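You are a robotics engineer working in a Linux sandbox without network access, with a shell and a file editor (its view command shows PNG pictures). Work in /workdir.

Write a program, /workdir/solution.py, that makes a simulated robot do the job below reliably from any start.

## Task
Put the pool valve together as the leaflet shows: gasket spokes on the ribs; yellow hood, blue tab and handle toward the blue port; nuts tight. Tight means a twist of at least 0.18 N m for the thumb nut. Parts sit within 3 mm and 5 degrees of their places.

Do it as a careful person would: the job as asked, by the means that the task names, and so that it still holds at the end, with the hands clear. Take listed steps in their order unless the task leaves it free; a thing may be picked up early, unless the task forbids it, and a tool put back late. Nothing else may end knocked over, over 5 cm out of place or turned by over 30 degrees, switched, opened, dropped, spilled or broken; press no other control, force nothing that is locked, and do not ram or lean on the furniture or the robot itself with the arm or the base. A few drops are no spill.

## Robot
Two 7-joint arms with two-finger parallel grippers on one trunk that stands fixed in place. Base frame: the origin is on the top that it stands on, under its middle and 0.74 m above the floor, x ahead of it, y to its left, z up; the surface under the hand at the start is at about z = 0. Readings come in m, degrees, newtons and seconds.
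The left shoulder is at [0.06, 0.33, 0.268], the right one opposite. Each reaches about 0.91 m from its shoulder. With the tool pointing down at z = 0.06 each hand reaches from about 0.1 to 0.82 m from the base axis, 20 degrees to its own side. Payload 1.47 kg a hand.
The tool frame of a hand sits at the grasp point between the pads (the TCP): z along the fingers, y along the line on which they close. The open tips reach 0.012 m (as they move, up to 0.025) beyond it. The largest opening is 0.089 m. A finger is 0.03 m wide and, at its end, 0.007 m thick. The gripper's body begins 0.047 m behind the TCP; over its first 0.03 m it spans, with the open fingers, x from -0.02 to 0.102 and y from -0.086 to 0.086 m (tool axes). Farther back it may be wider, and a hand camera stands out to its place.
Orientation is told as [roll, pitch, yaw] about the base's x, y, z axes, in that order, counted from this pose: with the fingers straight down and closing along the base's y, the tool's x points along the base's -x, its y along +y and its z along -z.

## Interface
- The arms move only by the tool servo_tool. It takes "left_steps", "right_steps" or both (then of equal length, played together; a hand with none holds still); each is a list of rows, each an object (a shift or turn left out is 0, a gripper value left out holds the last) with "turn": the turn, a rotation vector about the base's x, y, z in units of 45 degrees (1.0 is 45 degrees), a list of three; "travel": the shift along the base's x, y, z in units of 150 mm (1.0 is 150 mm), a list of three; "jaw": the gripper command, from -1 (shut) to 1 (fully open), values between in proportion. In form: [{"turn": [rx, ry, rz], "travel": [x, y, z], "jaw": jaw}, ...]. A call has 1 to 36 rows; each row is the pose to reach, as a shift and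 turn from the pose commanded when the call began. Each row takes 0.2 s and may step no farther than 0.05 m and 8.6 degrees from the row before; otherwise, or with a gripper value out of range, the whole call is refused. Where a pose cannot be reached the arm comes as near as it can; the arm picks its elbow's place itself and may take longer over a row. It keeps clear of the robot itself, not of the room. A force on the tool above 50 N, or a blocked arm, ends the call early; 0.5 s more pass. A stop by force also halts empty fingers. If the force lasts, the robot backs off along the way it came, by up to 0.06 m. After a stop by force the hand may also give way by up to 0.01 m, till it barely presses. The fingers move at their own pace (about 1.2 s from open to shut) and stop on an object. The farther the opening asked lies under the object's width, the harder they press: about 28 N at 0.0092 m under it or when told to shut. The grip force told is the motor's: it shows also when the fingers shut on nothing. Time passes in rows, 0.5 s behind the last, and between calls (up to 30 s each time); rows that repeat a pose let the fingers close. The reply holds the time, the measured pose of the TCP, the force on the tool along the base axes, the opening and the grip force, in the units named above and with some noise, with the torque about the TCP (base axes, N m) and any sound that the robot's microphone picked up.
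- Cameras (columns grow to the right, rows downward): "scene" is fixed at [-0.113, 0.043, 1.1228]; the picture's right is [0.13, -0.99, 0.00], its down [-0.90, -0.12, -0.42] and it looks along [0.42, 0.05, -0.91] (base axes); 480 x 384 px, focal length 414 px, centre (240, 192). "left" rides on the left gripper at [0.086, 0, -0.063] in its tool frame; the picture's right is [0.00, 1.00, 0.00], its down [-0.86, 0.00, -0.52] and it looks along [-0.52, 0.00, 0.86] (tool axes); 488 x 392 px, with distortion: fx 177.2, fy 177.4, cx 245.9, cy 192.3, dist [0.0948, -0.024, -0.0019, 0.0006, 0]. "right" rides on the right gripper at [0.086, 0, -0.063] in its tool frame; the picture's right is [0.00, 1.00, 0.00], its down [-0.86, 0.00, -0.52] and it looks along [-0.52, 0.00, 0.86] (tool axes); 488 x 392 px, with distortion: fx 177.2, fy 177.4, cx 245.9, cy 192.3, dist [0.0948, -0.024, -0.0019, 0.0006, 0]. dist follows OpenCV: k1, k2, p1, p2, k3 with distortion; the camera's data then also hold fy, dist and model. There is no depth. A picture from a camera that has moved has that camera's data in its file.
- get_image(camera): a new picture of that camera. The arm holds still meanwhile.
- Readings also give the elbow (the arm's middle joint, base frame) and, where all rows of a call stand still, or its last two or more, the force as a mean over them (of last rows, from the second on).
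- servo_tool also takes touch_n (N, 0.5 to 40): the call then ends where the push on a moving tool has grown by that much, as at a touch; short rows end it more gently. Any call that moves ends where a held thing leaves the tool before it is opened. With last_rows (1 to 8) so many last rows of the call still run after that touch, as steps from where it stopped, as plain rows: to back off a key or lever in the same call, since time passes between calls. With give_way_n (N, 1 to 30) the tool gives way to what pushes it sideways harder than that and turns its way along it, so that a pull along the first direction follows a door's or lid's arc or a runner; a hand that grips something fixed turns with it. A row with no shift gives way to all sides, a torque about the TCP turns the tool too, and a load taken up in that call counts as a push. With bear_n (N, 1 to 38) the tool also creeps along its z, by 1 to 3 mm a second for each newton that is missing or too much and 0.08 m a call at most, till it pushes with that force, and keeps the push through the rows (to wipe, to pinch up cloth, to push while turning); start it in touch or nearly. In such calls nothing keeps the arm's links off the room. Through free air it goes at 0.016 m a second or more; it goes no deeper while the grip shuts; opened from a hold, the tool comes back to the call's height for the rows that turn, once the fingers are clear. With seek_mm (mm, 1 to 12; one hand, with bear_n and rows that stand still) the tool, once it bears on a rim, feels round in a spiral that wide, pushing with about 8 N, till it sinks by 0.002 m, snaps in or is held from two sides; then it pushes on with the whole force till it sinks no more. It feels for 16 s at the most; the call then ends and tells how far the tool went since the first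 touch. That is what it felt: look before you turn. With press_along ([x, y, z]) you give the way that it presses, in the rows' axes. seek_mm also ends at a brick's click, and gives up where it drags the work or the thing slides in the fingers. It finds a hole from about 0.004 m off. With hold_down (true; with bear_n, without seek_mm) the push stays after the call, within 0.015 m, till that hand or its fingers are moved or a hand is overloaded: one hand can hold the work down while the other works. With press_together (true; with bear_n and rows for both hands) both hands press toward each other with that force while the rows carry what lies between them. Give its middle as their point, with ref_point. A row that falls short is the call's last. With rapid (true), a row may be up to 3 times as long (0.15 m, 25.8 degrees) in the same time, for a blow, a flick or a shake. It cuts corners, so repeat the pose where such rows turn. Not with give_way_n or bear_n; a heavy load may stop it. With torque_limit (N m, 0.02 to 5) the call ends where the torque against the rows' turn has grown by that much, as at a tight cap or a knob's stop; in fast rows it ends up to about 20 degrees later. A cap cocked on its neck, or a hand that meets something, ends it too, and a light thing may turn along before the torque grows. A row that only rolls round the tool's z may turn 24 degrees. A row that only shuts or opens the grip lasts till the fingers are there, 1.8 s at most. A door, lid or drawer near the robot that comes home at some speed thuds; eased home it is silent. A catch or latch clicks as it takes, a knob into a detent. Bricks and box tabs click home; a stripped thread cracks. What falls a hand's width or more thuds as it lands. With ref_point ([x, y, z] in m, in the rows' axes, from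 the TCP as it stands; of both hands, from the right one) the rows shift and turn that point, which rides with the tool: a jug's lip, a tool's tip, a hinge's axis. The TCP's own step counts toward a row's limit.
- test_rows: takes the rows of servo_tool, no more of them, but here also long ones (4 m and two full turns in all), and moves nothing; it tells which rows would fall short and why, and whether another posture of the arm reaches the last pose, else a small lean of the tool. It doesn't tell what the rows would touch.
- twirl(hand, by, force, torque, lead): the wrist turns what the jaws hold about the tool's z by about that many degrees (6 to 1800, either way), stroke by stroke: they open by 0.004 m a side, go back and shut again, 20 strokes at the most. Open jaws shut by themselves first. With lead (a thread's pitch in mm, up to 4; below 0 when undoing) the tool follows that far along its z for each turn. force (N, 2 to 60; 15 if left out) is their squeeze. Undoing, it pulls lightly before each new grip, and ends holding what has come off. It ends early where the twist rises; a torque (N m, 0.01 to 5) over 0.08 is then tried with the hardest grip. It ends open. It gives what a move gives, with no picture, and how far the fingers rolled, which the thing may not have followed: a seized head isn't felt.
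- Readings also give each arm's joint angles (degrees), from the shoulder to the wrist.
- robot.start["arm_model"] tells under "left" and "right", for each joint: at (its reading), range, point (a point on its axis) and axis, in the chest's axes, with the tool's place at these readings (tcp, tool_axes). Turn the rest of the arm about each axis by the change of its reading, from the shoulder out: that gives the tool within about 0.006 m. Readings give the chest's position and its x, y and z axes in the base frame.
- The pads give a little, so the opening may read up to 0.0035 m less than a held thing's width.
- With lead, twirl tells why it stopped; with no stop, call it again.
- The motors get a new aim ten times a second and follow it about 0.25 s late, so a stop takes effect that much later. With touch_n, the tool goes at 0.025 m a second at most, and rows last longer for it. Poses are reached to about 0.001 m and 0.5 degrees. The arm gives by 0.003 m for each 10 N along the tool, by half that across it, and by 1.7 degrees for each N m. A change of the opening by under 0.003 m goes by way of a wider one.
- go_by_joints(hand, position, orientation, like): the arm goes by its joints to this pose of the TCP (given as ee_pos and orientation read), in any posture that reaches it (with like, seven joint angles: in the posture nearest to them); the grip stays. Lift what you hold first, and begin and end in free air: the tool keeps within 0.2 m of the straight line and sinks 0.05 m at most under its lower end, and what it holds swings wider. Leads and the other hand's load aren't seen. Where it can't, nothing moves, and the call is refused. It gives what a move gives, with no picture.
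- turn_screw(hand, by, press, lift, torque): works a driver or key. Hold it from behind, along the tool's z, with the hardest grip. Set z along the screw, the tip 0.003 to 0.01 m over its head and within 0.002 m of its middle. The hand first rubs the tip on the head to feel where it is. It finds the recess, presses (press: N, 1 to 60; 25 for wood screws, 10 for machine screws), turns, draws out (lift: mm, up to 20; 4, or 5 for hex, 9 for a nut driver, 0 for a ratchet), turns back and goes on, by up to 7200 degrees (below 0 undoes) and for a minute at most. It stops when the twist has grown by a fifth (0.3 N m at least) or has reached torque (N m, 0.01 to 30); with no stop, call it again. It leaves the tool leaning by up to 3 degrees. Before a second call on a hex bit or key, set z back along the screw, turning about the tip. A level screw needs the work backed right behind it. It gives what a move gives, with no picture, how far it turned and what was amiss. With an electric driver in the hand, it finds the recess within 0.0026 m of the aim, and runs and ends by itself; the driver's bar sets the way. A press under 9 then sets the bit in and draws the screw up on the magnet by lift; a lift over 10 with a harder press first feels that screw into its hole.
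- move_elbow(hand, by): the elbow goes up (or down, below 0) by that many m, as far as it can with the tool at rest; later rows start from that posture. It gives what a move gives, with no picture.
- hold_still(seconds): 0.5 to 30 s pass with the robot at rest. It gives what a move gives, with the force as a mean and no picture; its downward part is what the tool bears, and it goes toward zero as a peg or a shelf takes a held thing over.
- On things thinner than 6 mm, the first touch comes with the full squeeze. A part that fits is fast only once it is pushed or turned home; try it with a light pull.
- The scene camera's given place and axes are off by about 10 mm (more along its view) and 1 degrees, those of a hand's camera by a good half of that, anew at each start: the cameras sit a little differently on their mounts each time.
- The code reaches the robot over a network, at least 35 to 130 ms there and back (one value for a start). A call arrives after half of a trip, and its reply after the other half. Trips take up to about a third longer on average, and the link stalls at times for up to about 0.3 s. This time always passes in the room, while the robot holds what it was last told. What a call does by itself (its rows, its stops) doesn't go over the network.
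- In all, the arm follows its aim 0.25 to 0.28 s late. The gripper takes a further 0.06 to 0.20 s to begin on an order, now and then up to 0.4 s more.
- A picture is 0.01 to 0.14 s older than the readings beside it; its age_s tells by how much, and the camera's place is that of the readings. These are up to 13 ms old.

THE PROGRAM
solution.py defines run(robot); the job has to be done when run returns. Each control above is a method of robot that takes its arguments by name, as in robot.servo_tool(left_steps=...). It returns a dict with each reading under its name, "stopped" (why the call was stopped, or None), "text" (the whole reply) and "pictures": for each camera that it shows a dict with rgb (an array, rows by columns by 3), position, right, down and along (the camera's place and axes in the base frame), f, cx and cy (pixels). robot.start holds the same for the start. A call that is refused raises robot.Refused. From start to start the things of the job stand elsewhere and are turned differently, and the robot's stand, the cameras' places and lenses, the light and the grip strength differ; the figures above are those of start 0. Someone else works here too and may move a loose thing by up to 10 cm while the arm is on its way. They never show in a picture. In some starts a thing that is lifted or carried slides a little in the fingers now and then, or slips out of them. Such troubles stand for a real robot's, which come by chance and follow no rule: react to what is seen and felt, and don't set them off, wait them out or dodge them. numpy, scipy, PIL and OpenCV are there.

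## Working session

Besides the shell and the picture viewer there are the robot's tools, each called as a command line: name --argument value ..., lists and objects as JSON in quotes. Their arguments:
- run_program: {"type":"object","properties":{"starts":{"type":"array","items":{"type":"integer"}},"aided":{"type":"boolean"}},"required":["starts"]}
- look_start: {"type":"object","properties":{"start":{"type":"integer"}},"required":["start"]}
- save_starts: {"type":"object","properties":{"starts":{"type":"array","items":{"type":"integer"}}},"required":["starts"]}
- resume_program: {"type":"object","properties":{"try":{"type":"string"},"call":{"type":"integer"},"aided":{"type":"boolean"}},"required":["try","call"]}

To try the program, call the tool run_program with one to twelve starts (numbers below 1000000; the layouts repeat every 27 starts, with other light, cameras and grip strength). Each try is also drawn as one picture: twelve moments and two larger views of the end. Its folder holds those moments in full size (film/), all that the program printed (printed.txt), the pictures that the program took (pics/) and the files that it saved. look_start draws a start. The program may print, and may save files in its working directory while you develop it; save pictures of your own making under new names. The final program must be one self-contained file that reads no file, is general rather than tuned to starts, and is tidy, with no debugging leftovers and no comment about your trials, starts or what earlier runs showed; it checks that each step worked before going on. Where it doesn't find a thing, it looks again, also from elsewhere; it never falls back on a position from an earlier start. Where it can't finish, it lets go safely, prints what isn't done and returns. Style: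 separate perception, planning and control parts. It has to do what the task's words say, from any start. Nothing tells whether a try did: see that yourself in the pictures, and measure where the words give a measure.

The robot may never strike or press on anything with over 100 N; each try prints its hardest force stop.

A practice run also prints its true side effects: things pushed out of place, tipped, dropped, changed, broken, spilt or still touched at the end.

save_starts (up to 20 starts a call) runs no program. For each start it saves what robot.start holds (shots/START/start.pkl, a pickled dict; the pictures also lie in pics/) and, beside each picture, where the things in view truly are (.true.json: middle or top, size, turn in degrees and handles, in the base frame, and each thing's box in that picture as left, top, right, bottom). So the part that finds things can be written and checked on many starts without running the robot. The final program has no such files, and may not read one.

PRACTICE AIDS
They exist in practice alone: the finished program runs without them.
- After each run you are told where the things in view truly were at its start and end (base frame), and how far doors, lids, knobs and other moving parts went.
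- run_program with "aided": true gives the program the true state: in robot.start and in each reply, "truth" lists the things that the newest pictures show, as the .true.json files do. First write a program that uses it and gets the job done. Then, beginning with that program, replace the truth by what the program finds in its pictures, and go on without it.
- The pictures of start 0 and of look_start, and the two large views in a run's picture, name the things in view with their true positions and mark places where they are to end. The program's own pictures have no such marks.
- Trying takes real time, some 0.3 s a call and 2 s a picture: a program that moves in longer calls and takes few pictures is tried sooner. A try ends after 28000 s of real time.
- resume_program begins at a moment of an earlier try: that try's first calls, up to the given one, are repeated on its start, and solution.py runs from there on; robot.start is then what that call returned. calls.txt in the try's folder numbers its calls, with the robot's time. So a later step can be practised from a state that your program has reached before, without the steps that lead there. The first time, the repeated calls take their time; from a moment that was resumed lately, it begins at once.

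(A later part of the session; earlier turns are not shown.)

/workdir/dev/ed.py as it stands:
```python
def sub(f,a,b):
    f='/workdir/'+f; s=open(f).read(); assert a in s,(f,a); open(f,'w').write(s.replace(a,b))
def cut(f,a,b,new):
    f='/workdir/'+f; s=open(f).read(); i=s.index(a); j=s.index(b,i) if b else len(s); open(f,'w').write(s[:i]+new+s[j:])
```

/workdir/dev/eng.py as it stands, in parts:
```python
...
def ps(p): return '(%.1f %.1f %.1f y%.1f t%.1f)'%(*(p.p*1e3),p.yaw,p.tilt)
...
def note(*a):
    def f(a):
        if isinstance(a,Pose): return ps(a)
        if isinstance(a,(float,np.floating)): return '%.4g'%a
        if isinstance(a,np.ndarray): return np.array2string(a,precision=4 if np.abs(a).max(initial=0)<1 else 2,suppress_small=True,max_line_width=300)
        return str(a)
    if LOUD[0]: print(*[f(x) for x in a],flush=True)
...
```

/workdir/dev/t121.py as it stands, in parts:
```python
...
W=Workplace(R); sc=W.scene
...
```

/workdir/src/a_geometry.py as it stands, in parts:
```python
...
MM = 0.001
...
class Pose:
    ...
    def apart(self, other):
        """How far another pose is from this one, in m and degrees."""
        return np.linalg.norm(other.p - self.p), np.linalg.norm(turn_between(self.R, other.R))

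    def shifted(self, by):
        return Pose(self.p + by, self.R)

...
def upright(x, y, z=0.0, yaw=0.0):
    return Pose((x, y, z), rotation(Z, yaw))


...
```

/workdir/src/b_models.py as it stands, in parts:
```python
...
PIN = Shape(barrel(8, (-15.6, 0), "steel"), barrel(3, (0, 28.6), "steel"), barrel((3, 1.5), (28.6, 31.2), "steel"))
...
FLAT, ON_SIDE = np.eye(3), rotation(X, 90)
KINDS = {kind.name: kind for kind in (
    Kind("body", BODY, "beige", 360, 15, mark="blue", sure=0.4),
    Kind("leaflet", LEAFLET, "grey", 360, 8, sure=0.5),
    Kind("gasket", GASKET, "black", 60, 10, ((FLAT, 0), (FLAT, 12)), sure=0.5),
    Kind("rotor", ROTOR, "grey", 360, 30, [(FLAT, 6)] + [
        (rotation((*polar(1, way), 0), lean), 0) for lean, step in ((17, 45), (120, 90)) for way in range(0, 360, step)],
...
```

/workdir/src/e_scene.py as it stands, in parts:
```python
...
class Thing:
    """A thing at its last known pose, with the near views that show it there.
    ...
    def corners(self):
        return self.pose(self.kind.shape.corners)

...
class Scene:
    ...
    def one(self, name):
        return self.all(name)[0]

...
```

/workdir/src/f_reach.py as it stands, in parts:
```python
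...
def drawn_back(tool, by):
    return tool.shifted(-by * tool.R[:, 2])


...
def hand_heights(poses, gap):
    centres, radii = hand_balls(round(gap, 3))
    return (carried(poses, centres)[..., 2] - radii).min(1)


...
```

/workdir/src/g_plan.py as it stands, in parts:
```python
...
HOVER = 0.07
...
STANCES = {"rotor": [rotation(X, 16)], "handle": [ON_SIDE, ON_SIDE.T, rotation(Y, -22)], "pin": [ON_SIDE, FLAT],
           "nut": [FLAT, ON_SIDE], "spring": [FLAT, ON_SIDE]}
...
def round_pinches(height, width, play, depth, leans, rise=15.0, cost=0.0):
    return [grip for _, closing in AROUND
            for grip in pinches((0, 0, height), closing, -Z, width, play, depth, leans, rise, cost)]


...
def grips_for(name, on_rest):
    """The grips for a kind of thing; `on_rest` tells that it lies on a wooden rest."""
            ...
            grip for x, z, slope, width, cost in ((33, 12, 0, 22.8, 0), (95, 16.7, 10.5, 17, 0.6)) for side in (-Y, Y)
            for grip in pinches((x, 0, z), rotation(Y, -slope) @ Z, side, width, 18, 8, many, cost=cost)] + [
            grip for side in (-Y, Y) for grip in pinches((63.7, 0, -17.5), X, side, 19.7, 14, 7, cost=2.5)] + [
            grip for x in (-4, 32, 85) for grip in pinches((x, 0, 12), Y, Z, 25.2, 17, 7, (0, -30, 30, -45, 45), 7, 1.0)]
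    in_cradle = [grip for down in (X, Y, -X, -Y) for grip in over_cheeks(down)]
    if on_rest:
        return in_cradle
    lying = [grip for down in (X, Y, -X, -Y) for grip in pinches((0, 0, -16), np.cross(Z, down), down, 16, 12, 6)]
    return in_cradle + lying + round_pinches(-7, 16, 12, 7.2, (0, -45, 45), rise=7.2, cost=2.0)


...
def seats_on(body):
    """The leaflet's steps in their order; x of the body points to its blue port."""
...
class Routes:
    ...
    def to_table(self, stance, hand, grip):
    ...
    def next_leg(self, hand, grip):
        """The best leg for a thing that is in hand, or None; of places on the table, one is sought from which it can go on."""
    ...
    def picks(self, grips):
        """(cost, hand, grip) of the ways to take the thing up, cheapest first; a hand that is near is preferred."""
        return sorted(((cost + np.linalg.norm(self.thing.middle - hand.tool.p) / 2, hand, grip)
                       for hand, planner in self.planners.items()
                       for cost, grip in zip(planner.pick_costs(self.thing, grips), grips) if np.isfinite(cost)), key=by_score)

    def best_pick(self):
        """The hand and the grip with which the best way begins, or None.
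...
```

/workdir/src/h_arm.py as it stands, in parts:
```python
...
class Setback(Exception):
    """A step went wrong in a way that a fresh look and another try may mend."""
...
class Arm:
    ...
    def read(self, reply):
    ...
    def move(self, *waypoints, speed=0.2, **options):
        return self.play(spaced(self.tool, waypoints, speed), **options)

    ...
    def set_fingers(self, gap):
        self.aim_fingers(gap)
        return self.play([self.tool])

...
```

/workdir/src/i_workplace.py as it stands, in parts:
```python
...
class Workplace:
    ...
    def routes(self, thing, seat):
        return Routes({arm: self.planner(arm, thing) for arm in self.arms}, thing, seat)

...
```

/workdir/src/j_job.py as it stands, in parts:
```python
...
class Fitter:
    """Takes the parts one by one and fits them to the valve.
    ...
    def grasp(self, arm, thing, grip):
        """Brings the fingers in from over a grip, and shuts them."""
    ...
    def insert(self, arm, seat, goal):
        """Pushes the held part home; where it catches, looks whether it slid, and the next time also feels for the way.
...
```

```bash
cd /workdir; cat src/i_workplace.py; cat src/h_arm.py; cat dev/t121.py; cat dev/build.py
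```

```text
# ======================================================================================
# Control: both arms, and looking about
# ======================================================================================


class Unfinished(Exception):
    """The job cannot go on."""


class Workplace:
    """Moves the arms among the things, and keeps the scene up to date."""

    def __init__(self, robot):
        self.robot = robot
        self.arms = [Arm(robot, side) for side in ("left", "right")]
        self.scene = Scene([arm.linkage.shoulder for arm in self.arms])

    def other(self, arm):
        return self.arms[arm is self.arms[0]]

    def station(self, arm, heading, radius=0.4, height=0.3):
        """A pose on a circle round the arm's base, looking back toward it; the upper arm stands nearly upright."""
        heading *= arm.outward
        return facing((*(arm.linkage.shoulder[:2] + polar(radius, heading)), height), heading + 180, 5)

    def parking(self, arm):
        """A pose so high that the other arm can work underneath."""
        return self.station(arm, 10, 0.34, 0.56)

    def obstacles(self, arm, *without):
        """What an arm has to keep clear of, apart from the other arm's moving links."""
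        own, other = (upright(*each.linkage.shoulder[:2]) for each in (arm, self.other(arm)))
        return self.scene.solids(*without) + self.scene.walls + [(OWN_COLUMN, own), (OTHER_COLUMN, other)]

    def planner(self, arm, *without):
        """A planner for one arm, with the other one parked."""
        other = self.other(arm)
        parked = self.parking(other)
        cloud = arm_cloud(other.linkage, other.linkage.solve([parked])[0][0], parked, FULL_GAP)
        return Planner(arm.linkage, self.obstacles(arm, *without) + [cloud], self.scene.table, arm.shortfalls)

    def routes(self, thing, seat):
        return Routes({arm: self.planner(arm, thing) for arm in self.arms}, thing, seat)

    def travel(self, arm, goal, alone=True):
        """Swings a hand to a pose in free air; if it is to work alone, the other arm parks first."""
        other = self.other(arm)
        if alone:
            self.park(other)
        obstacles = self.obstacles(arm, arm.held) + [arm_cloud(other.linkage, other.joints, other.tool, other.gap)]
        load = arm.grip.tool.inv(arm.held.kind.shape.corners) if arm.held else np.zeros((0, 3))
        gap = arm.gap if arm.held else max(arm.gap, (arm.jaw + 1) / 2 * FULL_GAP)
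        way = way_between(arm.linkage, arm.tool, goal, gap, load, obstacles)
        if way is None or goal.tilt < 110 or hand_clearances([goal], gap, obstacles)[0] < 0:
            arm.shortfalls.append(goal)
            raise Setback(f"the {arm.side} arm has no clear way")
        if arm.linkage.winding(arm.joints, arm.tool) > (2 if arm.held else 1):
            height = 0.3 if arm.held else 0.25
            if arm.move(raised(way[0], height)) and arm.go_by_joints(raised(way[-2], height)):
                way = way[-2:]
        arm.move(*way, speed=0.24)
        note("travel", arm.side, goal, np.round(arm.tool.apart(goal), 4), arm.joints.round(), arm.linkage.solve([goal])[0][0].round(), arm.stopped)
        shift, turn = arm.tool.apart(goal)
        if shift > 0.008 or turn > 4:
            arm.shortfalls.append(goal)
            raise Setback(f"the {arm.side} arm did not get to its pose")

    def park(self, arm):
        if arm.tool.apart(self.parking(arm))[0] > 0.03:
            self.travel(arm, self.parking(arm), alone=False)

    def look_from(self, arm, poses):
        """A list with the view from the easiest of some poses; empty if the arm gets to none."""
        pose = self.planner(arm).best_look(poses)
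        if pose is None:
            return []
        arm.aim_fingers(FULL_GAP)
        try:
            self.travel(arm, pose)
        except Setback:
            return []
        return [arm.look()]

    def sweep(self):
        """Views of the whole table; each hand goes outward only as far as it has seen the table reach."""
        views = []
        for arm in sorted(self.arms, key=lambda arm: arm.outward * arm.tool.p[1]):
            own = [View(self.robot.start["pictures"][arm.side], arm.camera, arm.tool, arm.gap)]
            for heading in (-30, 5, 40):
                station = self.station(arm, heading)
                if heading < 0 or self.scene.table.inside(station(CAMERA.p)) > 0.12:
                    with suppress(Setback):
                        self.travel(arm, station, alone=False)
                    own.append(arm.look())
                    arm.camera.find_mount(own)
                    arm.camera.learn_tint(own)
                    self.scene.table = Table(views + own, self.scene.solids())
            views += own
            with suppress(Setback):
                self.park(arm)
        self.scene.fence_in()
        return views

    def circle(self, arm, centre):
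        """Near views of a place from four sides."""
        out = centre - arm.linkage.shoulder
        heading, views = np.degrees(np.arctan2(out[1], out[0])) + 180, []
        for turn, pitch in ((135, 0), (45, -15), (-45, 10), (-135, 25))[::int(arm.outward)]:
            views += self.look_from(arm, [aimed_at(centre, 0.19, heading + turn * share, tip)
                                          for share in (1, 1.15) for tip in (pitch, 15, 30)])
        return views

    def look_over(self, place, distance):
        """Views of a place from two sides, by the nearer arm if it can get there."""
        for arm in sorted(self.arms, key=lambda arm: np.linalg.norm(place - arm.linkage.shoulder)):
            out = place - arm.linkage.shoulder
            heading, views = np.degrees(np.arctan2(out[1], out[0])) + 180, []
            for side in (-1, 1):
                views += self.look_from(arm, [aimed_at(place, distance, heading + side * turn, pitch)
                                              for pitch in (10, -10, 25) for turn in (60, 30, 100)])
            if views:
                return views
        return []

    def find(self, name, near=()):
        """Looks for a missing thing round the places `near`, then round the valve, all over the table and on the valve."""
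        scene, kind, best = self.scene, KINDS[name], (FAINT, None)
        low, high = scene.table.span
        spread = [np.array([x, y, 0.0]) for x in (0.45, 0.2) for y in np.linspace(low + 0.2, high - 0.2, 5)]
        known = [*near, *(body.pose.p for body in scene.all("body"))]
        spread.sort(key=lambda place: np.linalg.norm(place - known[0]) if known else 0)
        for place in known + spread + [body.middle for body in scene.all("body")]:
            views = self.look_over(np.array([*place[:2], 0.06 * scene.over_valve(place)]), 0.26)
            rating, pose = max(scene.sightings(views, kind, place), key=by_score, default=(0, None))
            note("find", name, place, rating, pose)
            if rating > FAINTEST:
                thing = Thing(kind, pose)
                closer = self.look_over(thing.middle, 0.16 + kind.shape.radius / 2) if rating < kind.sure else []
                if closer:
                    rating = scene.track(thing, *closer) * scene.trust(kind, thing.pose)
                best = max(best, (rating, thing), key=by_score)
            if best[0] > 0.8 * kind.sure:
                break
        if best[1] is None:
            raise Unfinished(f"the {name} is nowhere to be seen")
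        scene.things.append(best[1])

    def survey(self):
        """Finds the valve body, sets the cameras right by it, and finds the parts."""
        scene, views = self.scene, self.sweep()
        scene.take_stock(views, ("leaflet", "body"))
        for name in scene.missing(("leaflet", "body")):
            self.find(name)
        scene.refit_leaflet(views)
        for _ in range(3):
            centre = scene.one("body").pose((0, 0, 0.07))
            close = [view for arm in self.arms[::-1] for view in self.circle(arm, centre)]
            support = scene.calibrate(close)
            note("calibrated", support, scene.one("body").pose)
            if support > 0.28:
                break
        views += close
        scene.refit_leaflet(views)
        scene.table = Table(views, scene.solids())
        scene.take_stock(views)

    def close_in(self, arm, thing, grip):
        """Looks at a thing from beside and from over its grip; False if it turns out to lie otherwise than supposed."""
        over = drawn_back(thing.pose @ grip.tool, HOVER)
        j7 = arm.linkage.solve([over])[0][0, 6]
        views = self.look_from(arm, [over @ upright(0, 0, -0.01, -turn * np.sign(j7 + 1e-6))
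                                     for turn in (80, 55, -80, -55) if abs(abs(j7) - turn) < 165])
        if hand_clearances([over], FULL_GAP, self.obstacles(arm))[0] > 0.004:
            arm.aim_fingers(FULL_GAP)
        else:
            arm.set_fingers(grip.opening)
        self.travel(arm, over)
        if self.scene.track(thing, *views, arm.look()) < FAINT:
            thing.astray = True
            raise Setback(f"the {thing.kind.name} is not where it was seen")
        shift, turn = over.apart(drawn_back(thing.pose @ grip.tool, HOVER))
        return shift < 0.015 and turn < 10 and np.isfinite(self.planner(arm, thing).pick_costs(thing, [grip])[0])

    def regard(self, arm, *helpers, way=-Z):
        """Corrects by a look how the held thing sits in the fingers; gives the share of its edges that were found."""
        views = [looker.look() for looker in (arm, *helpers)]
        support = self.scene.refit_held(arm.held, arm.grip.point, views, way)
        arm.grip.tool = arm.held.pose.inv @ arm.tool
        return support

    def sight_pin(self, views, pin, seat):
        """Whether the views show the pin home; notes where on its way in it is, or else that it is astray."""
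        rating, pose = self.scene.sight_among(views, pin, seat.part_way()) if views else (0.0, pin.pose)
        note("ON WAY", pin.kind.name, rating, pose, np.multiply(seat.miss(pose), (1e3, 1)), len(views))
        pin.pose, pin.astray = pin.kind.canonical(pose), rating < PLAIN
        return not pin.astray and seat.lacking(pose) < 2 * MM

    def judge(self, views, thing, seat, *limits):
        """Whether the views show a part on its seat; if not, notes where it seems to be."""
        rating, pose = self.scene.finder(views, thing).sight(thing.kind, thing.pose, stiffness((2, 2, 3, 2, 2, 5)), THOROUGH)
        note("INSPECT", thing.kind.name, rating, pose, np.multiply(seat.miss(pose), (1e3, 1)), len(views))
        good = rating > FAINTEST and seat.fits(pose, *limits)
        if not good and len(views) > 1:
            thing.pose = thing.kind.canonical(pose)
        return good

    def inspect(self, arm, thing, seat):
        """Whether a part sits on its seat; a second look decides for the pin, and where the first leaves doubt."""
        arm.set_fingers(FULL_GAP)
        views, is_pin = [arm.look()], thing.kind.name == "pin"
        if not is_pin and self.judge(views, thing, seat, 0.003, 2.5):
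            return True
        views += self.look_from(arm, [facing((*seat.pose.p[:2], 0.2), arm.tool.yaw + 180 + turn)
                                      for turn in (90, -90, 60, -60, 130, -130)])
        return self.sight_pin(views, thing, seat) if is_pin else self.judge(views, thing, seat)

# ======================================================================================
# Control: one arm
# ======================================================================================


class Setback(Exception):
    """A step went wrong in a way that a fresh look and another try may mend."""


def spaced(start, waypoints, speed):
    """Poses for the rows of a move through waypoints, gentle at both ends; speed is in m/s."""
    poses = [start] + list(waypoints)
    costs = [max(np.linalg.norm(b.p - a.p) / (0.2 * speed), np.linalg.norm(turn_between(a.R, b.R)) / 8.2, 1e-6)
             for a, b in zip(poses, poses[1:])]
    marks = np.r_[0, np.cumsum(costs)]
    paces = np.ones(int(np.ceil(marks[-1])) + (marks[-1] > 2))
    paces[[0, -1]] = 0.5
    times = np.minimum(np.cumsum(paces) / paces.sum() * marks[-1], marks[-1])
    p, R = stack(poses)
    places = np.stack([np.interp(times, marks, axis) for axis in p.T], 1)
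    return [Pose(*pose) for pose in zip(places, Slerp(marks, Rotation.from_matrix(R))(times).as_matrix())]


class Arm:
    """One arm with its gripper and camera, its latest readings and what it holds."""

    def __init__(self, robot, side):
        self.robot, self.side, self.camera, self.jaw = robot, side, Camera(), 1.0
        chest = Pose(robot.start["chest position"], np.array(robot.start["chest axes"]).T)
        self.linkage = Linkage(robot.start["arm_model"][side], chest)
        self.outward = np.sign(self.linkage.shoulder[1])
        self.held, self.grip, self.shortfalls = None, None, []
        self.read(robot.start)

    def read(self, reply):
        reading = {name[len(self.side) + 1:]: value for name, value in reply.items() if name.startswith(self.side + "_")}
        self.tool = Pose(reading["ee_pos"], Rotation.from_euler("xyz", reading["orientation"], True).as_matrix() @ DOWN)
        self.gap, self.joints = max(reading["finger_gap"], 0.0), np.array(reading["joint angles"])
        self.torque, self.stopped = np.array(reading["torque"]), reply["stopped"]
        if self.held:
            self.held.pose = self.tool @ self.grip.tool.inv
            if self.gap < max(0.5 * self.grip.width, self.grip.width - 0.009) or reading["gripper_force"] < 5:
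                thing, self.held = self.held, None
                thing.astray = True
                raise Setback(f"the {thing.kind.name} slipped out of the fingers")
        return not self.stopped

    def play(self, poses, **options):
        """Runs rows to these poses, counted from where the tool is; False if something stopped them."""
        origin = self.tool
        while poses:
            turns = np.array([turn_between(origin.R, pose.R) for pose in poses[:36]])
            count = int(np.cumprod(np.linalg.norm(turns, axis=1) < 170).sum())
            rows = [{"travel": ((pose.p - origin.p) / 0.15).tolist(), "turn": (turn / 45).tolist(), "jaw": self.jaw}
                    for pose, turn in zip(poses[:count], turns)]
            if not self.read(self.robot.servo_tool(**{self.side + "_steps": rows}, **options)):
                return False
            origin, poses = poses[count - 1], poses[count:]
            if poses and self.tool.apart(origin)[0] > 0.01:
                return False
        return True

    def move(self, *waypoints, speed=0.2, **options):
        return self.play(spaced(self.tool, waypoints, speed), **options)

    def trimmed(self, stroke):
        """The part of a stroke that the robot says it can do; the hand stands at its middle."""
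        halves = []
        for way in (1, -1):
            rows = [{"turn": [0, 0, way * turn / 45]} for turn in range(8, stroke.span // 2 + 8, 8)]
            short = re.search(r"fall short: row (\d+)", self.robot.test_rows(**{self.side + "_steps": rows})["text"])
            halves.append(8 * int(short[1]) - 16 if short else stroke.span // 2)
        if sum(halves) < SHORTEST_STROKE:
            self.shortfalls.append(self.tool)
            raise Setback(f"the {self.side} hand has no room to turn")
        return Stroke(stroke.cost, stroke.at(stroke.span / 2 - halves[0]), sum(halves))

    def roll(self, stroke, to, gap, **options):
        """Sets the fingers, then goes round a stud to so many degrees along a stroke; False if something stopped it."""
        self.aim_fingers(gap)
        degrees, shift = to - stroke.progress(self.tool), 0.6 * (stroke.at(to).p - self.tool.p)
        pace = 23 if stroke.start.tilt > 179 else 8.2
        rows = [{"travel": (share * shift / 0.15).tolist(), "turn": [0, 0, float(-share * degrees / 45)], "jaw": self.jaw}
                for share in np.linspace(0, 1, max(int(abs(degrees) / pace) + 2, 6))[:36]]
        return self.read(self.robot.servo_tool(**{self.side + "_steps": rows}, **options))

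    def settle(self, pose, way=Z):
        """Corrects what is left of the way to a pose; an error along `way` counts less."""
        for _ in range(4):
            off = pose.p - self.tool.p
            if np.linalg.norm(off - 0.5 * (off @ way) * way) > 0.7 * MM or self.tool.apart(pose)[1] > 0.5:
                self.move(pose, speed=0.05)
        note("  settled", self.tool.p - pose.p, turn_between(pose.R, self.tool.R))

    def go_by_joints(self, pose):
        """Goes to a pose in the usual posture; False if the robot cannot."""
        angles, joints = Rotation.from_matrix(pose.R @ DOWN).as_euler("xyz", True), self.linkage.solve([pose])[0][0]
        try:
            return self.read(self.robot.go_by_joints(
                hand=self.side, position=pose.p.tolist(), orientation=angles.tolist(), like=joints.tolist()))
        except self.robot.Refused:
            return False

    def aim_fingers(self, gap):
        """Sets the opening that the fingers take during the next rows."""
        self.jaw = float(np.clip(2 * gap / FULL_GAP - 1, -1, 1))

    def set_fingers(self, gap):
        self.aim_fingers(gap)
        return self.play([self.tool])

    def clasp(self, thing, grip):
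        """Shuts the fingers on a thing, which they centre between them; False if it is not there."""
        self.set_fingers(0.0)
        note("  clasp", thing.kind.name, self.gap, grip.width)
        width = max(self.gap, 7 * MM) if grip.makeshift else grip.width
        if not -4.5 * MM < self.gap - width < 1.8 * MM:
            return False
        holds = thing.pose.inv @ self.tool
        self.held = thing
        self.grip = Grip(holds @ Pose(Y * holds.inv(grip.point)[1]), grip.point, width, grip.opening,
                         clearance=-MM, makeshift=grip.makeshift)
        return True

    def let_go(self):
        self.held = None
        self.set_fingers(self.grip.opening)

    def rest(self, seconds=0.5):
        self.read(self.robot.hold_still(seconds=seconds))

    def look(self):
        self.rest()
        return View(self.robot.get_image(camera=self.side)["pictures"][self.side], self.camera, self.tool, self.gap)
from eng import *
d='042_start222'; L=load(d); S=pickle.load(open(f'/workdir/runs/{d}/state_445.pkl','rb'))
class R: start=L[0][2]
W=Workplace(R); sc=W.scene
for n,p,Rm,placed in S['things']:
    if n!='pin': t=Thing(KINDS[n],Pose(p,Rm)); t.placed=placed; sc.things.append(t)
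sc.table=Table.__new__(Table); vars(sc.table).update(S['table']); sc.fence_in()
for a,(p,Rm,tint) in zip(W.arms,S['cams']): a.camera.mount,a.camera.table_tint=Pose(p,Rm),tint
def V(c):
    s=L[c][1]['camera']; return View(L[c][2]['pictures'][s],W.arms[s=='right'].camera,tp(L[c-1][2],s),L[c-1][2][s+'_finger_gap'])
K=KINDS['pin']; ims=[]
for cs,place in (((523,526),(0.3345,0.0997,0.14)),((529,532),(0.31,0.1,0.1)),((627,630),(0.3489,0.1,0.0528)),((655,658),(0.31,0.108,0.1)),((642,645),(0.31,0.1,0.1))):
    vs=[V(c) for c in cs]; t0=time.time()
    r,p=max(sc.sightings(vs,K,np.array(place)),key=by_score,default=(0,Pose()))
    print(cs,round(r,2),ps(p),'%.1fs'%(time.time()-t0))
    pin=Thing(K,upright(0.296,0.101,0.1086)); print('   track',sc.track(pin,*vs))
    ims+=[cv2.resize(overlay(v,[(PIN,p)],scale=300,pad=25),(300,300)) for v in vs]
mont(ims,'/tmp/m.png',5)
seat=seats_on(sc.one('body').pose)[-1]
for pose in (upright(0.296,0.101,0.1086),upright(0.2,0.1,0.0156),upright(0.45,-0.3,0.0156)):
    pin=Thing(K,pose); sc.things.append(pin); t0=time.time()
    pick=W.routes(pin,seat).best_pick()
    if pick:
        leg=W.routes(pin,seat).next_leg(*pick); print('leg',leg.cost,ps(leg.goal),leg.seat,leg.taken,'%.1fs'%(time.time()-t0))
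    else: print('none')
    sc.things.remove(pin)
import glob,sys,re
src=''.join(open(f).read()+'\n' for f in sorted(glob.glob('/workdir/src/[a-z]_*.py')))
if 'final' in sys.argv:
    import ast
    lines=src.split('\n'); drop=set()
    for n in ast.walk(ast.parse(src)):
        if isinstance(n,ast.Expr) and isinstance(n.value,ast.Call) and getattr(n.value.func,'id','')=='note': drop|=set(range(n.lineno-1,n.end_lineno))
    src='\n'.join(l for i,l in enumerate(lines) if i not in drop).rstrip()+'\n'
else:
    for extra in sys.argv[1:]:
        if extra.startswith('resume='):
            run,call=extra[7:].split(':'); src+='RESUME=%r\n'%glob.glob(f'/workdir/runs/{run}*/state_{call}.pkl')[0]
        elif extra=='noscrew': src+='SKIP_SCREW=True\n'
        elif extra.startswith('cap='): src+='CAP=%s\n'%extra[4:]
        elif extra.startswith('stop='): src+='STOP_AT=%s\n'%extra[5:]
        else: src+=open(extra).read()
    src+=open('/workdir/dev/devtail.py').read()
compile(src,'solution.py','exec'); open('/workdir/solution.py','w').write(src); print(len(src.split('\n')),'lines')
```

```bash
cd /workdir; cat > dev/t123.py <<'E'
exec(open('/workdir/dev/t121.py').read().split("K=KINDS")[0])
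K=KINDS['pin']; seat=seats_on(sc.one('body').pose)[-1]
print(PIN.corners.min(0),PIN.corners.max(0))
pin=Thing(K,upright(0.45,-0.3,0.0156)); sc.things.append(pin)
Rr=W.routes(pin,seat)
for lean in (-35,-30,-25,55,60,63):
  for h,depth,rise in ((-7,7.2,7.2),(-5,9.2,9.2),(-8,6.2,6.2),(-3,11.2,11.2)):
    gs=round_pinches(h,16,12,depth,(lean,),rise=rise,cost=2.0)
    P=Rr.picks(gs)
    hh=hand_heights([pin.pose@gs[0].tool],gs[0].opening)[0]
    if not P: print(lean,h,'no pick',hh); continue
    legs=[Rr.to_table(ON_SIDE,hnd,g) for c,hnd,g in P[:3]]
    print(lean,h,'height %.4f'%hh,'pick %.1f'%P[0][0],[round(l.cost,1) for l in legs],[ps(l.goal) for l in legs[:1] if l.goal is not None])
E
cd dev; OPENBLAS_NUM_THREADS=1 python3 t123.py; cd ..; diff src_v2/e_scene.py src/e_scene.py; diff src_v2/d_search.py src/d_search.py; diff src_v2/b_models.py src/b_models.py; grep -n "PIN\b" src/b_models.py
```

```text
[-0.01 -0.01 -0.02] [0.01 0.01 0.03]
-35 -7 height 0.0016 pick 4.2 [np.float64(3.7), np.float64(3.7), np.float64(3.7)] ['(480.0 -337.8 15.2 y-135.0 t90.0)']
-35 -5 height 0.0016 pick 4.2 [np.float64(3.3), np.float64(3.3), np.float64(3.3)] ['(480.0 -337.8 13.2 y-135.0 t90.0)']
-35 -8 height 0.0016 pick 4.2 [inf, inf, inf] ['(480.0 -337.8 16.6 y-135.0 t90.0)']
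-35 -3 height 0.0016 pick 4.2 [np.float64(3.3), np.float64(3.3), np.float64(3.3)] ['(480.0 -337.8 13.2 y-135.0 t90.0)']
-30 -7 height 0.0016 pick 3.9 [np.float64(4.2), np.float64(4.2), np.float64(4.2)] ['(450.0 -307.8 14.4 y-135.0 t90.0)']
-30 -5 height 0.0016 pick 3.9 [np.float64(4.0), np.float64(4.1), np.float64(4.1)] ['(450.0 -307.8 13.9 y-135.0 t90.0)']
-30 -8 height 0.0016 pick 3.9 [inf, inf, inf] ['(450.0 -307.8 16.1 y-135.0 t90.0)']
-30 -3 height 0.0016 pick 3.9 [np.float64(4.0), np.float64(4.1), np.float64(4.1)] ['(450.0 -307.8 13.9 y-135.0 t90.0)']
-25 -7 height 0.0016 pick 3.6 [np.float64(4.8), np.float64(4.8), np.float64(4.8)] ['(446.1 -293.2 14.5 y75.0 t90.0)']
-25 -5 height 0.0016 pick 3.6 [np.float64(4.8), np.float64(4.8), np.float64(4.8)] ['(446.1 -293.2 14.5 y75.0 t90.0)']
-25 -8 height 0.0016 pick 3.6 [np.float64(4.8), np.float64(4.8), np.float64(4.8)] ['(446.1 -293.2 14.8 y75.0 t90.0)']
-25 -3 height 0.0016 pick 3.6 [np.float64(4.8), np.float64(4.8), np.float64(4.8)] ['(446.1 -293.2 14.5 y75.0 t90.0)']
55 -7 height 0.0015 pick 5.7 [np.float64(1.9), np.float64(1.9), np.float64(1.9)] ['(180.0 67.8 13.0 y0.0 t90.0)']
55 -5 height 0.0015 pick 5.7 [np.float64(1.6), np.float64(1.6), np.float64(1.6)] ['(180.0 67.8 11.6 y0.0 t90.0)']
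55 -8 height 0.0015 pick 5.7 [np.float64(2.0), np.float64(2.0), np.float64(2.0)] ['(180.0 67.8 13.7 y0.0 t90.0)']
55 -3 height 0.0015 pick 5.7 [np.float64(1.3), np.float64(1.3), np.float64(1.3)] ['(180.0 67.8 10.2 y0.0 t90.0)']
60 -7 height 0.0015 pick 6.5 [np.float64(1.5), np.float64(1.5), np.float64(1.5)] ['(383.2 -86.1 11.7 y60.0 t90.0)']
60 -5 height 0.0015 pick 6.4 [np.float64(1.3), np.float64(1.3), np.float64(1.3)] ['(383.2 -86.1 10.5 y60.0 t90.0)']
60 -8 height 0.0015 pick 6.5 [np.float64(1.6), np.float64(1.6), np.float64(1.6)] ['(383.2 -86.1 12.2 y60.0 t90.0)']
60 -3 height 0.0015 pick 6.4 [np.float64(1.0), np.float64(1.0), np.float64(1.0)] ['(383.2 -86.1 9.3 y60.0 t90.0)']
63 -7 height 0.0015 pick 6.9 [np.float64(1.2), np.float64(1.2), np.float64(1.2)] ['(386.1 -83.2 10.8 y30.0 t90.0)']
63 -5 height 0.0015 pick 6.9 [np.float64(1.0), np.float64(1.0), np.float64(1.0)] ['(386.1 -83.2 9.7 y30.0 t90.0)']
63 -8 height 0.0015 pick 6.9 [np.float64(1.3), np.float64(1.3), np.float64(1.3)] ['(386.1 -83.2 11.3 y30.0 t90.0)']
63 -3 height 0.0015 pick 6.9 [np.float64(0.8), np.float64(0.8), np.float64(0.8)] ['(386.1 -83.2 8.7 y30.0 t90.0)']
9c9
< FAINT, FAINTEST = 0.3, 0.21
---
> PLAIN, FAINT, FAINTEST = 0.36, 0.3, 0.21
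126a127,132
> 
>     def sight_among(self, views, thing, poses):
>         """The rating and the pose of a thing, if it lies near the one of these poses that covers its colour best."""
>         finder = self.finder(views, thing)
>         pose = max(poses, key=lambda pose: finder.agreement(thing.kind, pose)[0])
>         return finder.sight(thing.kind, pose, stiffness((1, 1, 4, 3, 3, 3), pose.R), THOROUGH)
214a215,216
>         if kind.name == "pin" and pose.tilt < 30 and floor < RESTS_TOP:
>             factor *= 0.85
127c127
<     Kind("pin", PIN, "steel", 0, 20, ((ON_SIDE, 10), (ON_SIDE, 0)), sure=0.5))}
---
>     Kind("pin", PIN, "steel", 0, 20, ((ON_SIDE, 10), (ON_SIDE, 0), (FLAT, 0)), sure=0.5))}
71:PIN = Shape(barrel(8, (-15.6, 0), "steel"), barrel(3, (0, 28.6), "steel"), barrel((3, 1.5), (28.6, 31.2), "steel"))
127:    Kind("pin", PIN, "steel", 0, 20, ((ON_SIDE, 10), (ON_SIDE, 0), (FLAT, 0)), sure=0.5))}
```

```bash
cd /workdir; python3 - <<'E'
import sys; sys.path.insert(0,'dev')
from ed import *
sub('/workdir/src/g_plan.py','round_pinches(-7, 16, 12, 7.2, (0, -45, 45), rise=7.2, cost=2.0)','round_pinches(-3, 16, 12, 11.2, (0, -35, 55), rise=11.2, cost=2.0)')
E
cat dev/eng.py | head -30
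cat > dev/t124.py <<'E'
exec(open('/workdir/dev/t121.py').read().split("K=KINDS")[0])
K=KINDS['pin']; seat=seats_on(sc.one('body').pose)[-1]
for pose in (upright(0.296,0.101,0.1086),upright(0.2,0.1,0.0156),upright(0.45,-0.3,0.0156),upright(0.42,0.2,0.0156),upright(0.3,-0.05,0.0156)):
  for dbt in (0,2):
    pin=Thing(K,pose); pin.doubts=dbt; sc.things.append(pin); t0=time.time()
    pick=W.routes(pin,seat).best_pick()
    if pick:
        leg=W.routes(pin,seat).next_leg(*pick); print(ps(pose),'lean %.0f'%(180-(pose@pick[1].tool).tilt),pick[1].makeshift,'leg',round(leg.cost,1),ps(leg.goal),leg.seat,leg.taken,'%.1fs'%(time.time()-t0))
    else: print('none')
    sc.things.remove(pin)
E
cd dev; OPENBLAS_NUM_THREADS=1 python3 t124.py 2>&1 | grep -v choose
```

```text
import glob,json,sys,time,pickle
sys.path.append('/workdir/dev')
for _f in sorted(glob.glob('/workdir/src/[a-z]_*.py')): exec(compile(open(_f).read(),_f,'exec'))
from mont import mont
np.set_printoptions(suppress=True,linewidth=200,precision=2)
def tp(r,s): return Pose(r[s+'_ee_pos'],Rotation.from_euler('xyz',r[s+'_orientation'],degrees=True).as_matrix()@np.diag([-1,1,-1]))
def ps(p): return '(%.1f %.1f %.1f y%.1f t%.1f)'%(*(p.p*1e3),p.yaw,p.tilt)
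def overlay(v,items,scale=5,pad=12,box=None,gamma=0.8,rot=True,screens=(),dot=14):
    T=[Trace(s,p,v,screens,2) for s,p in items]; px=np.vstack([t.pixels for t in T]+[np.zeros((0,2))])
    if box is None:
        if not len(px): return np.zeros((50,50,3),np.uint8)
        box=[*np.maximum(px.min(0)-pad,0).astype(int),*np.minimum(px.max(0)+pad,v.size).astype(int)]
    im=(255*(v.image[box[1]:box[3],box[0]:box[2],::-1]/255)**gamma).astype(np.uint8)
    if scale>50: scale=scale/max(im.shape)
    im=cv2.resize(im,None,fx=scale,fy=scale,interpolation=cv2.INTER_CUBIC)
    for p in px:
        q=((p-box[:2]+0.5)*scale-0.5); cv2.circle(im,tuple((q*16).astype(int)),dot,(0,255,0),-1,cv2.LINE_AA,4)
    return im[::-1,::-1].copy() if rot else im
FULL=[0,0,488,392]
NAMES={'spoked gasket':'gasket','valve rotor':'rotor','thrust washer':'washer','valve spring':'spring','valve cover':'cover','thumb nut':'nut','valve handle':'handle','handle pin':'pin','leaflet':'leaflet'}
def truth(n):
    T={}
    for f in glob.glob(f'/workdir/shots/{n}/pics/*.true.json'):
        for t in json.load(open(f))['things']: T[t['name'],tuple(t['centre'])]=t
    return list(T.values())
def note(*a):
    def f(a):
        if isinstance(a,Pose): return ps(a)
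        if isinstance(a,(float,np.floating)): return '%.4g'%a
        if isinstance(a,np.ndarray): return np.array2string(a,precision=4 if np.abs(a).max(initial=0)<1 else 2,suppress_small=True,max_line_width=300)
(296.0 101.0 108.6 y0.0 t0.0) lean 45 False leg 3.1 (450.0 -292.2 14.9 y-180.0 t90.0) None None 3.6s
(296.0 101.0 108.6 y0.0 t0.0) lean 45 False leg 3.1 (450.0 -292.2 14.9 y-180.0 t90.0) None None 1.8s
(200.0 100.0 15.6 y0.0 t0.0) lean 0 False leg 0.2 (180.0 60.0 15.6 y20.0 t0.0) None None 13.2s
(200.0 100.0 15.6 y0.0 t0.0) lean 0 False leg 0.2 (180.0 60.0 15.6 y20.0 t0.0) None None 10.1s
(450.0 -300.0 15.6 y0.0 t0.0) lean 0 False leg 0.1 (480.0 -330.0 15.6 y-10.0 t0.0) None None 16.0s
(450.0 -300.0 15.6 y0.0 t0.0) lean 0 False leg 0.1 (480.0 -330.0 15.6 y-10.0 t0.0) None None 10.7s
(420.0 200.0 15.6 y0.0 t0.0) lean 45 False leg 1.6 (420.0 600.0 15.6 y50.0 t0.0) None None 11.4s
(420.0 200.0 15.6 y0.0 t0.0) lean 45 False leg 1.6 (420.0 600.0 15.6 y50.0 t0.0) None None 11.5s
(300.0 -50.0 15.6 y0.0 t0.0) lean 45 False leg 1.4 (390.0 -90.0 15.6 y50.0 t0.0) None None 13.6s
(300.0 -50.0 15.6 y0.0 t0.0) lean 45 False leg 1.4 (390.0 -90.0 15.6 y50.0 t0.0) None None 10.4sTraceback (most recent call last):
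  File "<stdin>", line 3, in <module>
  File "/workdir/dev/ed.py", line 2, in sub
    f='/workdir/'+f; s=open(f).read(); assert a in s,(f,a); open(f,'w').write(s.replace(a,b))
                       ~~~~^^^
FileNotFoundError: [Errno 2] No such file or directory: '/workdir//workdir/src/g_plan.py'
```

```bash
cd /workdir; python3 - <<'E'
import sys; sys.path.insert(0,'dev')
from ed import *
sub('src/g_plan.py','round_pinches(-7, 16, 12, 7.2, (0, -45, 45), rise=7.2, cost=2.0)','round_pinches(-3, 16, 12, 11.2, (0, -35, 55), rise=11.2, cost=2.0)')
E
cd dev; OPENBLAS_NUM_THREADS=1 python3 t124.py 2>&1 | grep -v choose
```

```text
(296.0 101.0 108.6 y0.0 t0.0) lean 55 False leg 1.5 (183.9 156.8 10.2 y150.0 t90.0) None None 3.1s
(296.0 101.0 108.6 y0.0 t0.0) lean 55 False leg 1.5 (183.9 156.8 10.2 y150.0 t90.0) None None 1.6s
(200.0 100.0 15.6 y0.0 t0.0) lean 35 False leg 3.2 (416.1 606.8 13.2 y-150.0 t90.0) None None 6.0s
(200.0 100.0 15.6 y0.0 t0.0) lean 35 False leg 3.2 (416.1 606.8 13.2 y-150.0 t90.0) None None 2.5s
(450.0 -300.0 15.6 y0.0 t0.0) lean 55 False leg 1.3 (180.0 67.8 10.2 y0.0 t90.0) None None 8.1s
(450.0 -300.0 15.6 y0.0 t0.0) lean 55 False leg 1.3 (180.0 67.8 10.2 y0.0 t90.0) None None 3.5s
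(420.0 200.0 15.6 y0.0 t0.0) lean 35 False leg 3.2 (416.1 606.8 13.2 y-150.0 t90.0) None None 3.1s
(420.0 200.0 15.6 y0.0 t0.0) lean 35 False leg 3.2 (416.1 606.8 13.2 y-150.0 t90.0) None None 1.7s
(300.0 -50.0 15.6 y0.0 t0.0) lean 35 False leg 3.0 (383.2 -93.9 13.2 y-60.0 t90.0) None None 5.5s
(300.0 -50.0 15.6 y0.0 t0.0) lean 35 False leg 3.0 (383.2 -93.9 13.2 y-60.0 t90.0) None None 2.6s
```

```bash
cd /workdir; cat dev/devtail.py; ls runs | tail -20
```

```text
# ---- development only ----
import pickle, time, traceback
_CLOCK = [0.0]; _STEP = [0.0]
def _ps(a):
    if isinstance(a, Pose): return '(%.1f %.1f %.1f y%.1f t%.1f)' % (*(a.p * 1e3), a.yaw, a.tilt)
    if isinstance(a, (float, np.floating)): return '%.4g' % a
    if isinstance(a, np.ndarray): return np.array2string(a, precision=4 if np.abs(a).max(initial=0) < 1 else 2, suppress_small=True, max_line_width=300)
    return str(a)
_TRUTH = []
def note(*a):
    extra = ''
    poses = [x for x in a if isinstance(x, Pose)]
    if len(a) > 1 and isinstance(a[1], str) and a[1] in KINDS and poses:
        mid = poses[0](KINDS[a[1]].shape.middle)
        c = [t for t in _TRUTH if t['name'].split()[-1] == a[1]]
        if c:
            t = min(c, key=lambda t: np.linalg.norm(t['centre'] - mid))
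            extra = '| err %s true y%.0f t%.0f' % (np.round((mid - t['centre']) * 1e3, 1), t['yaw'], t['tilt'])
    print('%6.1f' % _CLOCK[0], *[_ps(x) for x in a], extra, file=_NOTES, flush=True)
_NOTES = open('notes.txt', 'w')
class _Recorder:
    def __init__(s, robot):
        s._r = robot; s.start = robot.start; s.Refused = robot.Refused; s._f = open('log.pkl', 'wb'); s._n = 0
        _CLOCK[0] = _STEP[0] = robot.start['clock']
        pickle.dump(('start', {}, dict(robot.start)), s._f)
    def __getattr__(s, name):
        def call(**kw):
            s._n += 1
            if _CLOCK[0] - _STEP[0] > globals().get('CAP', 330): raise SystemError('step too long')
            try: r = getattr(s._r, name)(**kw)
            except s.Refused as e:
                pickle.dump((name, kw, 'REFUSED ' + str(e)), s._f); s._f.flush(); note('REFUSED', s._n, name, e); raise
            pickle.dump((name, kw, dict(r)), s._f); s._f.flush()
            _CLOCK[0] = r.get('clock', _CLOCK[0])
            if name == 'get_image':
                note('  picture', s._n, kw['camera'])
                t = r.get('truth') or []
                _TRUTH[:] = t.get('things', []) if isinstance(t, dict) else t
            elif r.get('stopped') or 'sound' in r.get('text', ''): note('   call', s._n, name, r.get('stopped'), [l for l in r['text'].split('\n') if 'sound' in l])
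            return r
        return call
_run = run
def run(robot):
    t = time.time(); c = time.process_time()
    try: _run(_Recorder(robot))
    except Exception: print(traceback.format_exc()[-120:]); traceback.print_exc(file=_NOTES)
    note('END real', time.time() - t, 'cpu', time.process_time() - c); print('END clock %.0f real %.0f' % (_CLOCK[0], time.time() - t))
def _save_state(F, name):
    sc = F.scene
    pickle.dump(dict(things=[(t.kind.name, t.pose.p, t.pose.R, t.placed) for t in sc.things], table=dict(vars(sc.table)),
                     cams=[(a.camera.mount.p, a.camera.mount.R, a.camera.table_tint) for a in F.place.arms],
                     model=F.robot.start['arm_model']), open(name, 'wb'))
def _load_state(F, name):
    S = pickle.load(open(name, 'rb')); sc = F.scene
    for n, p, R, placed in S['things']:
        t = Thing(KINDS[n], Pose(p, R)); t.placed = placed; sc.things.append(t)
    sc.table = Table.__new__(Table); vars(sc.table).update(S['table']); vars(sc.table).setdefault('clutter_distances', sc.table.rest_distances)
    sc.fence_in()
    for a, (p, R, tint) in zip(F.place.arms, S['cams']): a.camera.mount, a.camera.table_tint = Pose(p, R), tint
_advance = Fitter.advance
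def _advance_saving(F, seat):
    if globals().get('RESUME') and not getattr(F, '_resumed', False):
        F._resumed = True
        for s in F.seats:
            near = [t for t in F.scene.all(s.kind.name) if t.placed and np.linalg.norm(t.pose.p - s.pose.p) < 0.01]
            if near: s.part = near[0]
        seat.turns = 0; return
    index = F.seats.index(seat)
    if index >= globals().get('STOP_AT', 99): raise SystemError('stop')
    if seat.turns == 1: _save_state(F, 'state_%d.pkl' % F.robot._n); note('STEP', index, seat.kind.name, 'after call', F.robot._n); F._since = _CLOCK[0]
    _STEP[0] = getattr(F, '_since', 0) or F.robot.start['clock']
    _advance(F, seat)
Fitter.advance = _advance_saving
if globals().get('SKIP_SCREW'):
    _tighten = Fitter.tighten
    def _no_tighten(F, nut, seat):
        seat.skip = F.seats.index(seat) != 5 + int(abs(F.robot.start['left_ee_pos'][0]) * 1e4 + 0.5) % 4
        return min(F.arms, key=lambda a: np.linalg.norm(a.tool.p - seat.pose.p)) if seat.skip else _tighten(F, nut, seat)
    Fitter.tighten = _no_tighten
    _inspect = Workplace.inspect
    Workplace.inspect = lambda W, arm, thing, seat: getattr(seat, 'skip', False) or _inspect(W, arm, thing, seat)
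if globals().get('RESUME'):
    _init = Fitter.__init__
    def _init2(F, robot):
        robot.start = dict(robot.start); robot.start.setdefault('arm_model', pickle.load(open(RESUME, 'rb'))['model'])
        robot._n = int(RESUME.split('_')[-1][:-4])
        _init(F, robot); _load_state(F, RESUME)
    Fitter.__init__ = _init2; Workplace.survey = lambda s: None
038_start201
038_start202
038_start203
039_start204
039_start205
039_start206
039_start207
039_start208
039_start209
039_start210
039_start211
039_start212
039_start213
039_start214
039_start215
041_start204
042_start216
042_start219
042_start222
042_start231
```

```bash
cd /workdir; cat > dev/x_pin.py <<'E'

# ---- practice: only the steps that the pin needs, then the pin again and again with faults ----
_seats_on = seats_on
def seats_on(body): return [s for s in _seats_on(body) if s.kind.name not in ('washer', 'spring', 'nut')]
MOST_TURNS = 60
def _k(F): return int(abs(F.robot.start['left_ee_pos'][0]) * 1e4) % 3
_grasp = Fitter.grasp
def _grasp_faulty(F, arm, thing, grip):
    if thing.kind.name == 'pin' and not hasattr(F, '_missed'):
        F._missed = True; note('FAULT miss'); thing.misses.append(thing.pose @ grip.tool)
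        raise Setback('missed on purpose')
    _grasp(F, arm, thing, grip)
Fitter.grasp = _grasp_faulty
_set_down = Fitter.set_down
def _set_down_standing(F, arm, goal):
    thing = arm.held
    _set_down(F, arm, goal)
    if thing.kind.name == 'pin':
        F._downs = getattr(F, '_downs', 0) + 1
        if STANCES['pin'] == [FLAT] if len(STANCES['pin']) == 1 else False: pass
Fitter.set_down = _set_down
_pin_stances = list(STANCES['pin'])
def _set_down_standing(F, arm, goal):
    thing = arm.held
    _set_down(F, arm, goal)
    if thing.kind.name == 'pin':
        F._downs = getattr(F, '_downs', 0) + 1
        if F._downs == 2:
            note('FAULT stand it up'); STANCES['pin'] = [FLAT]; thing.doubts = 2
        elif len(STANCES['pin']) == 1:
            note('FAULT stands', thing.pose); STANCES['pin'] = _pin_stances; thing.astray = True
            raise Setback('lost on purpose')
Fitter.set_down = _set_down_standing
_insert = Fitter.insert
def _insert_faulty(F, arm, seat, goal):
    if seat.kind.name != 'pin': return _insert(F, arm, seat, goal)
    F._pull = False
    if not hasattr(F, '_plan'):
        k = _k(F)
        F._plan = [('drop', 19 + k), ('drop', 15 - 2 * k), ('aside', (3, -3, 3)[k])]
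    if not F._plan: return _insert(F, arm, seat, goal)
    what, much = F._plan.pop(0); note('FAULT', what, much)
    if what == 'aside':
        goal = goal.shifted(much * MM * np.cross(seat.way, Z)); arm.move(goal.shifted(seat.back) @ arm.grip.tool, speed=0.03)
        return _insert(F, arm, seat, goal)
    left = (goal.p - arm.held.pose.p) @ seat.way
    if not arm.move(arm.tool.shifted(seat.way * (left - much * MM)), speed=0.01, touch_n=3):
        note('FAULT not reached'); F._plan.insert(0, (what, much)) if not getattr(F, '_again', 0) else None; F._again = 1
        return _insert(F, arm, seat, goal)
    thing = arm.held; arm.held, thing.astray = None, True
    arm.set_fingers(arm.gap + 0.012)
    raise Setback('let go on purpose')
Fitter.insert = _insert_faulty
_confirm = Fitter.confirm
def _confirm_again(F, arm, part, seat):
    if seat.kind.name == 'pin' and getattr(F, '_pull', False):
        F._pull = False; note('FAULT pulling')
        off = lambda g: np.dot(arm.tool.apart(drawn_back(part.pose @ g.tool, HOVER)), (1e3, 1))
        return F.grasp(arm, part, min(grips_for('pin', False), key=off))
    _confirm(F, arm, part, seat)
    if seat.kind.name == 'pin':
        note('DONE pin')
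        F._pulls = getattr(F, '_pulls', 0) + 1
        if F._plan and F._pulls < 4:
            seat.part, part.placed, part.doubts, seat.turns, F._pull = None, False, 2, 0, True
Fitter.confirm = _confirm_again
E
python3 - <<'E'
s=open('/workdir/dev/x_pin.py').read()
a=s.index("def _set_down_standing"); b=s.index("_pin_stances = ")
open('/workdir/dev/x_pin.py','w').write(s[:a]+s[b:])
E
python3 dev/build.py cap=600 dev/x_pin.py
```

```text
2636 lines
```

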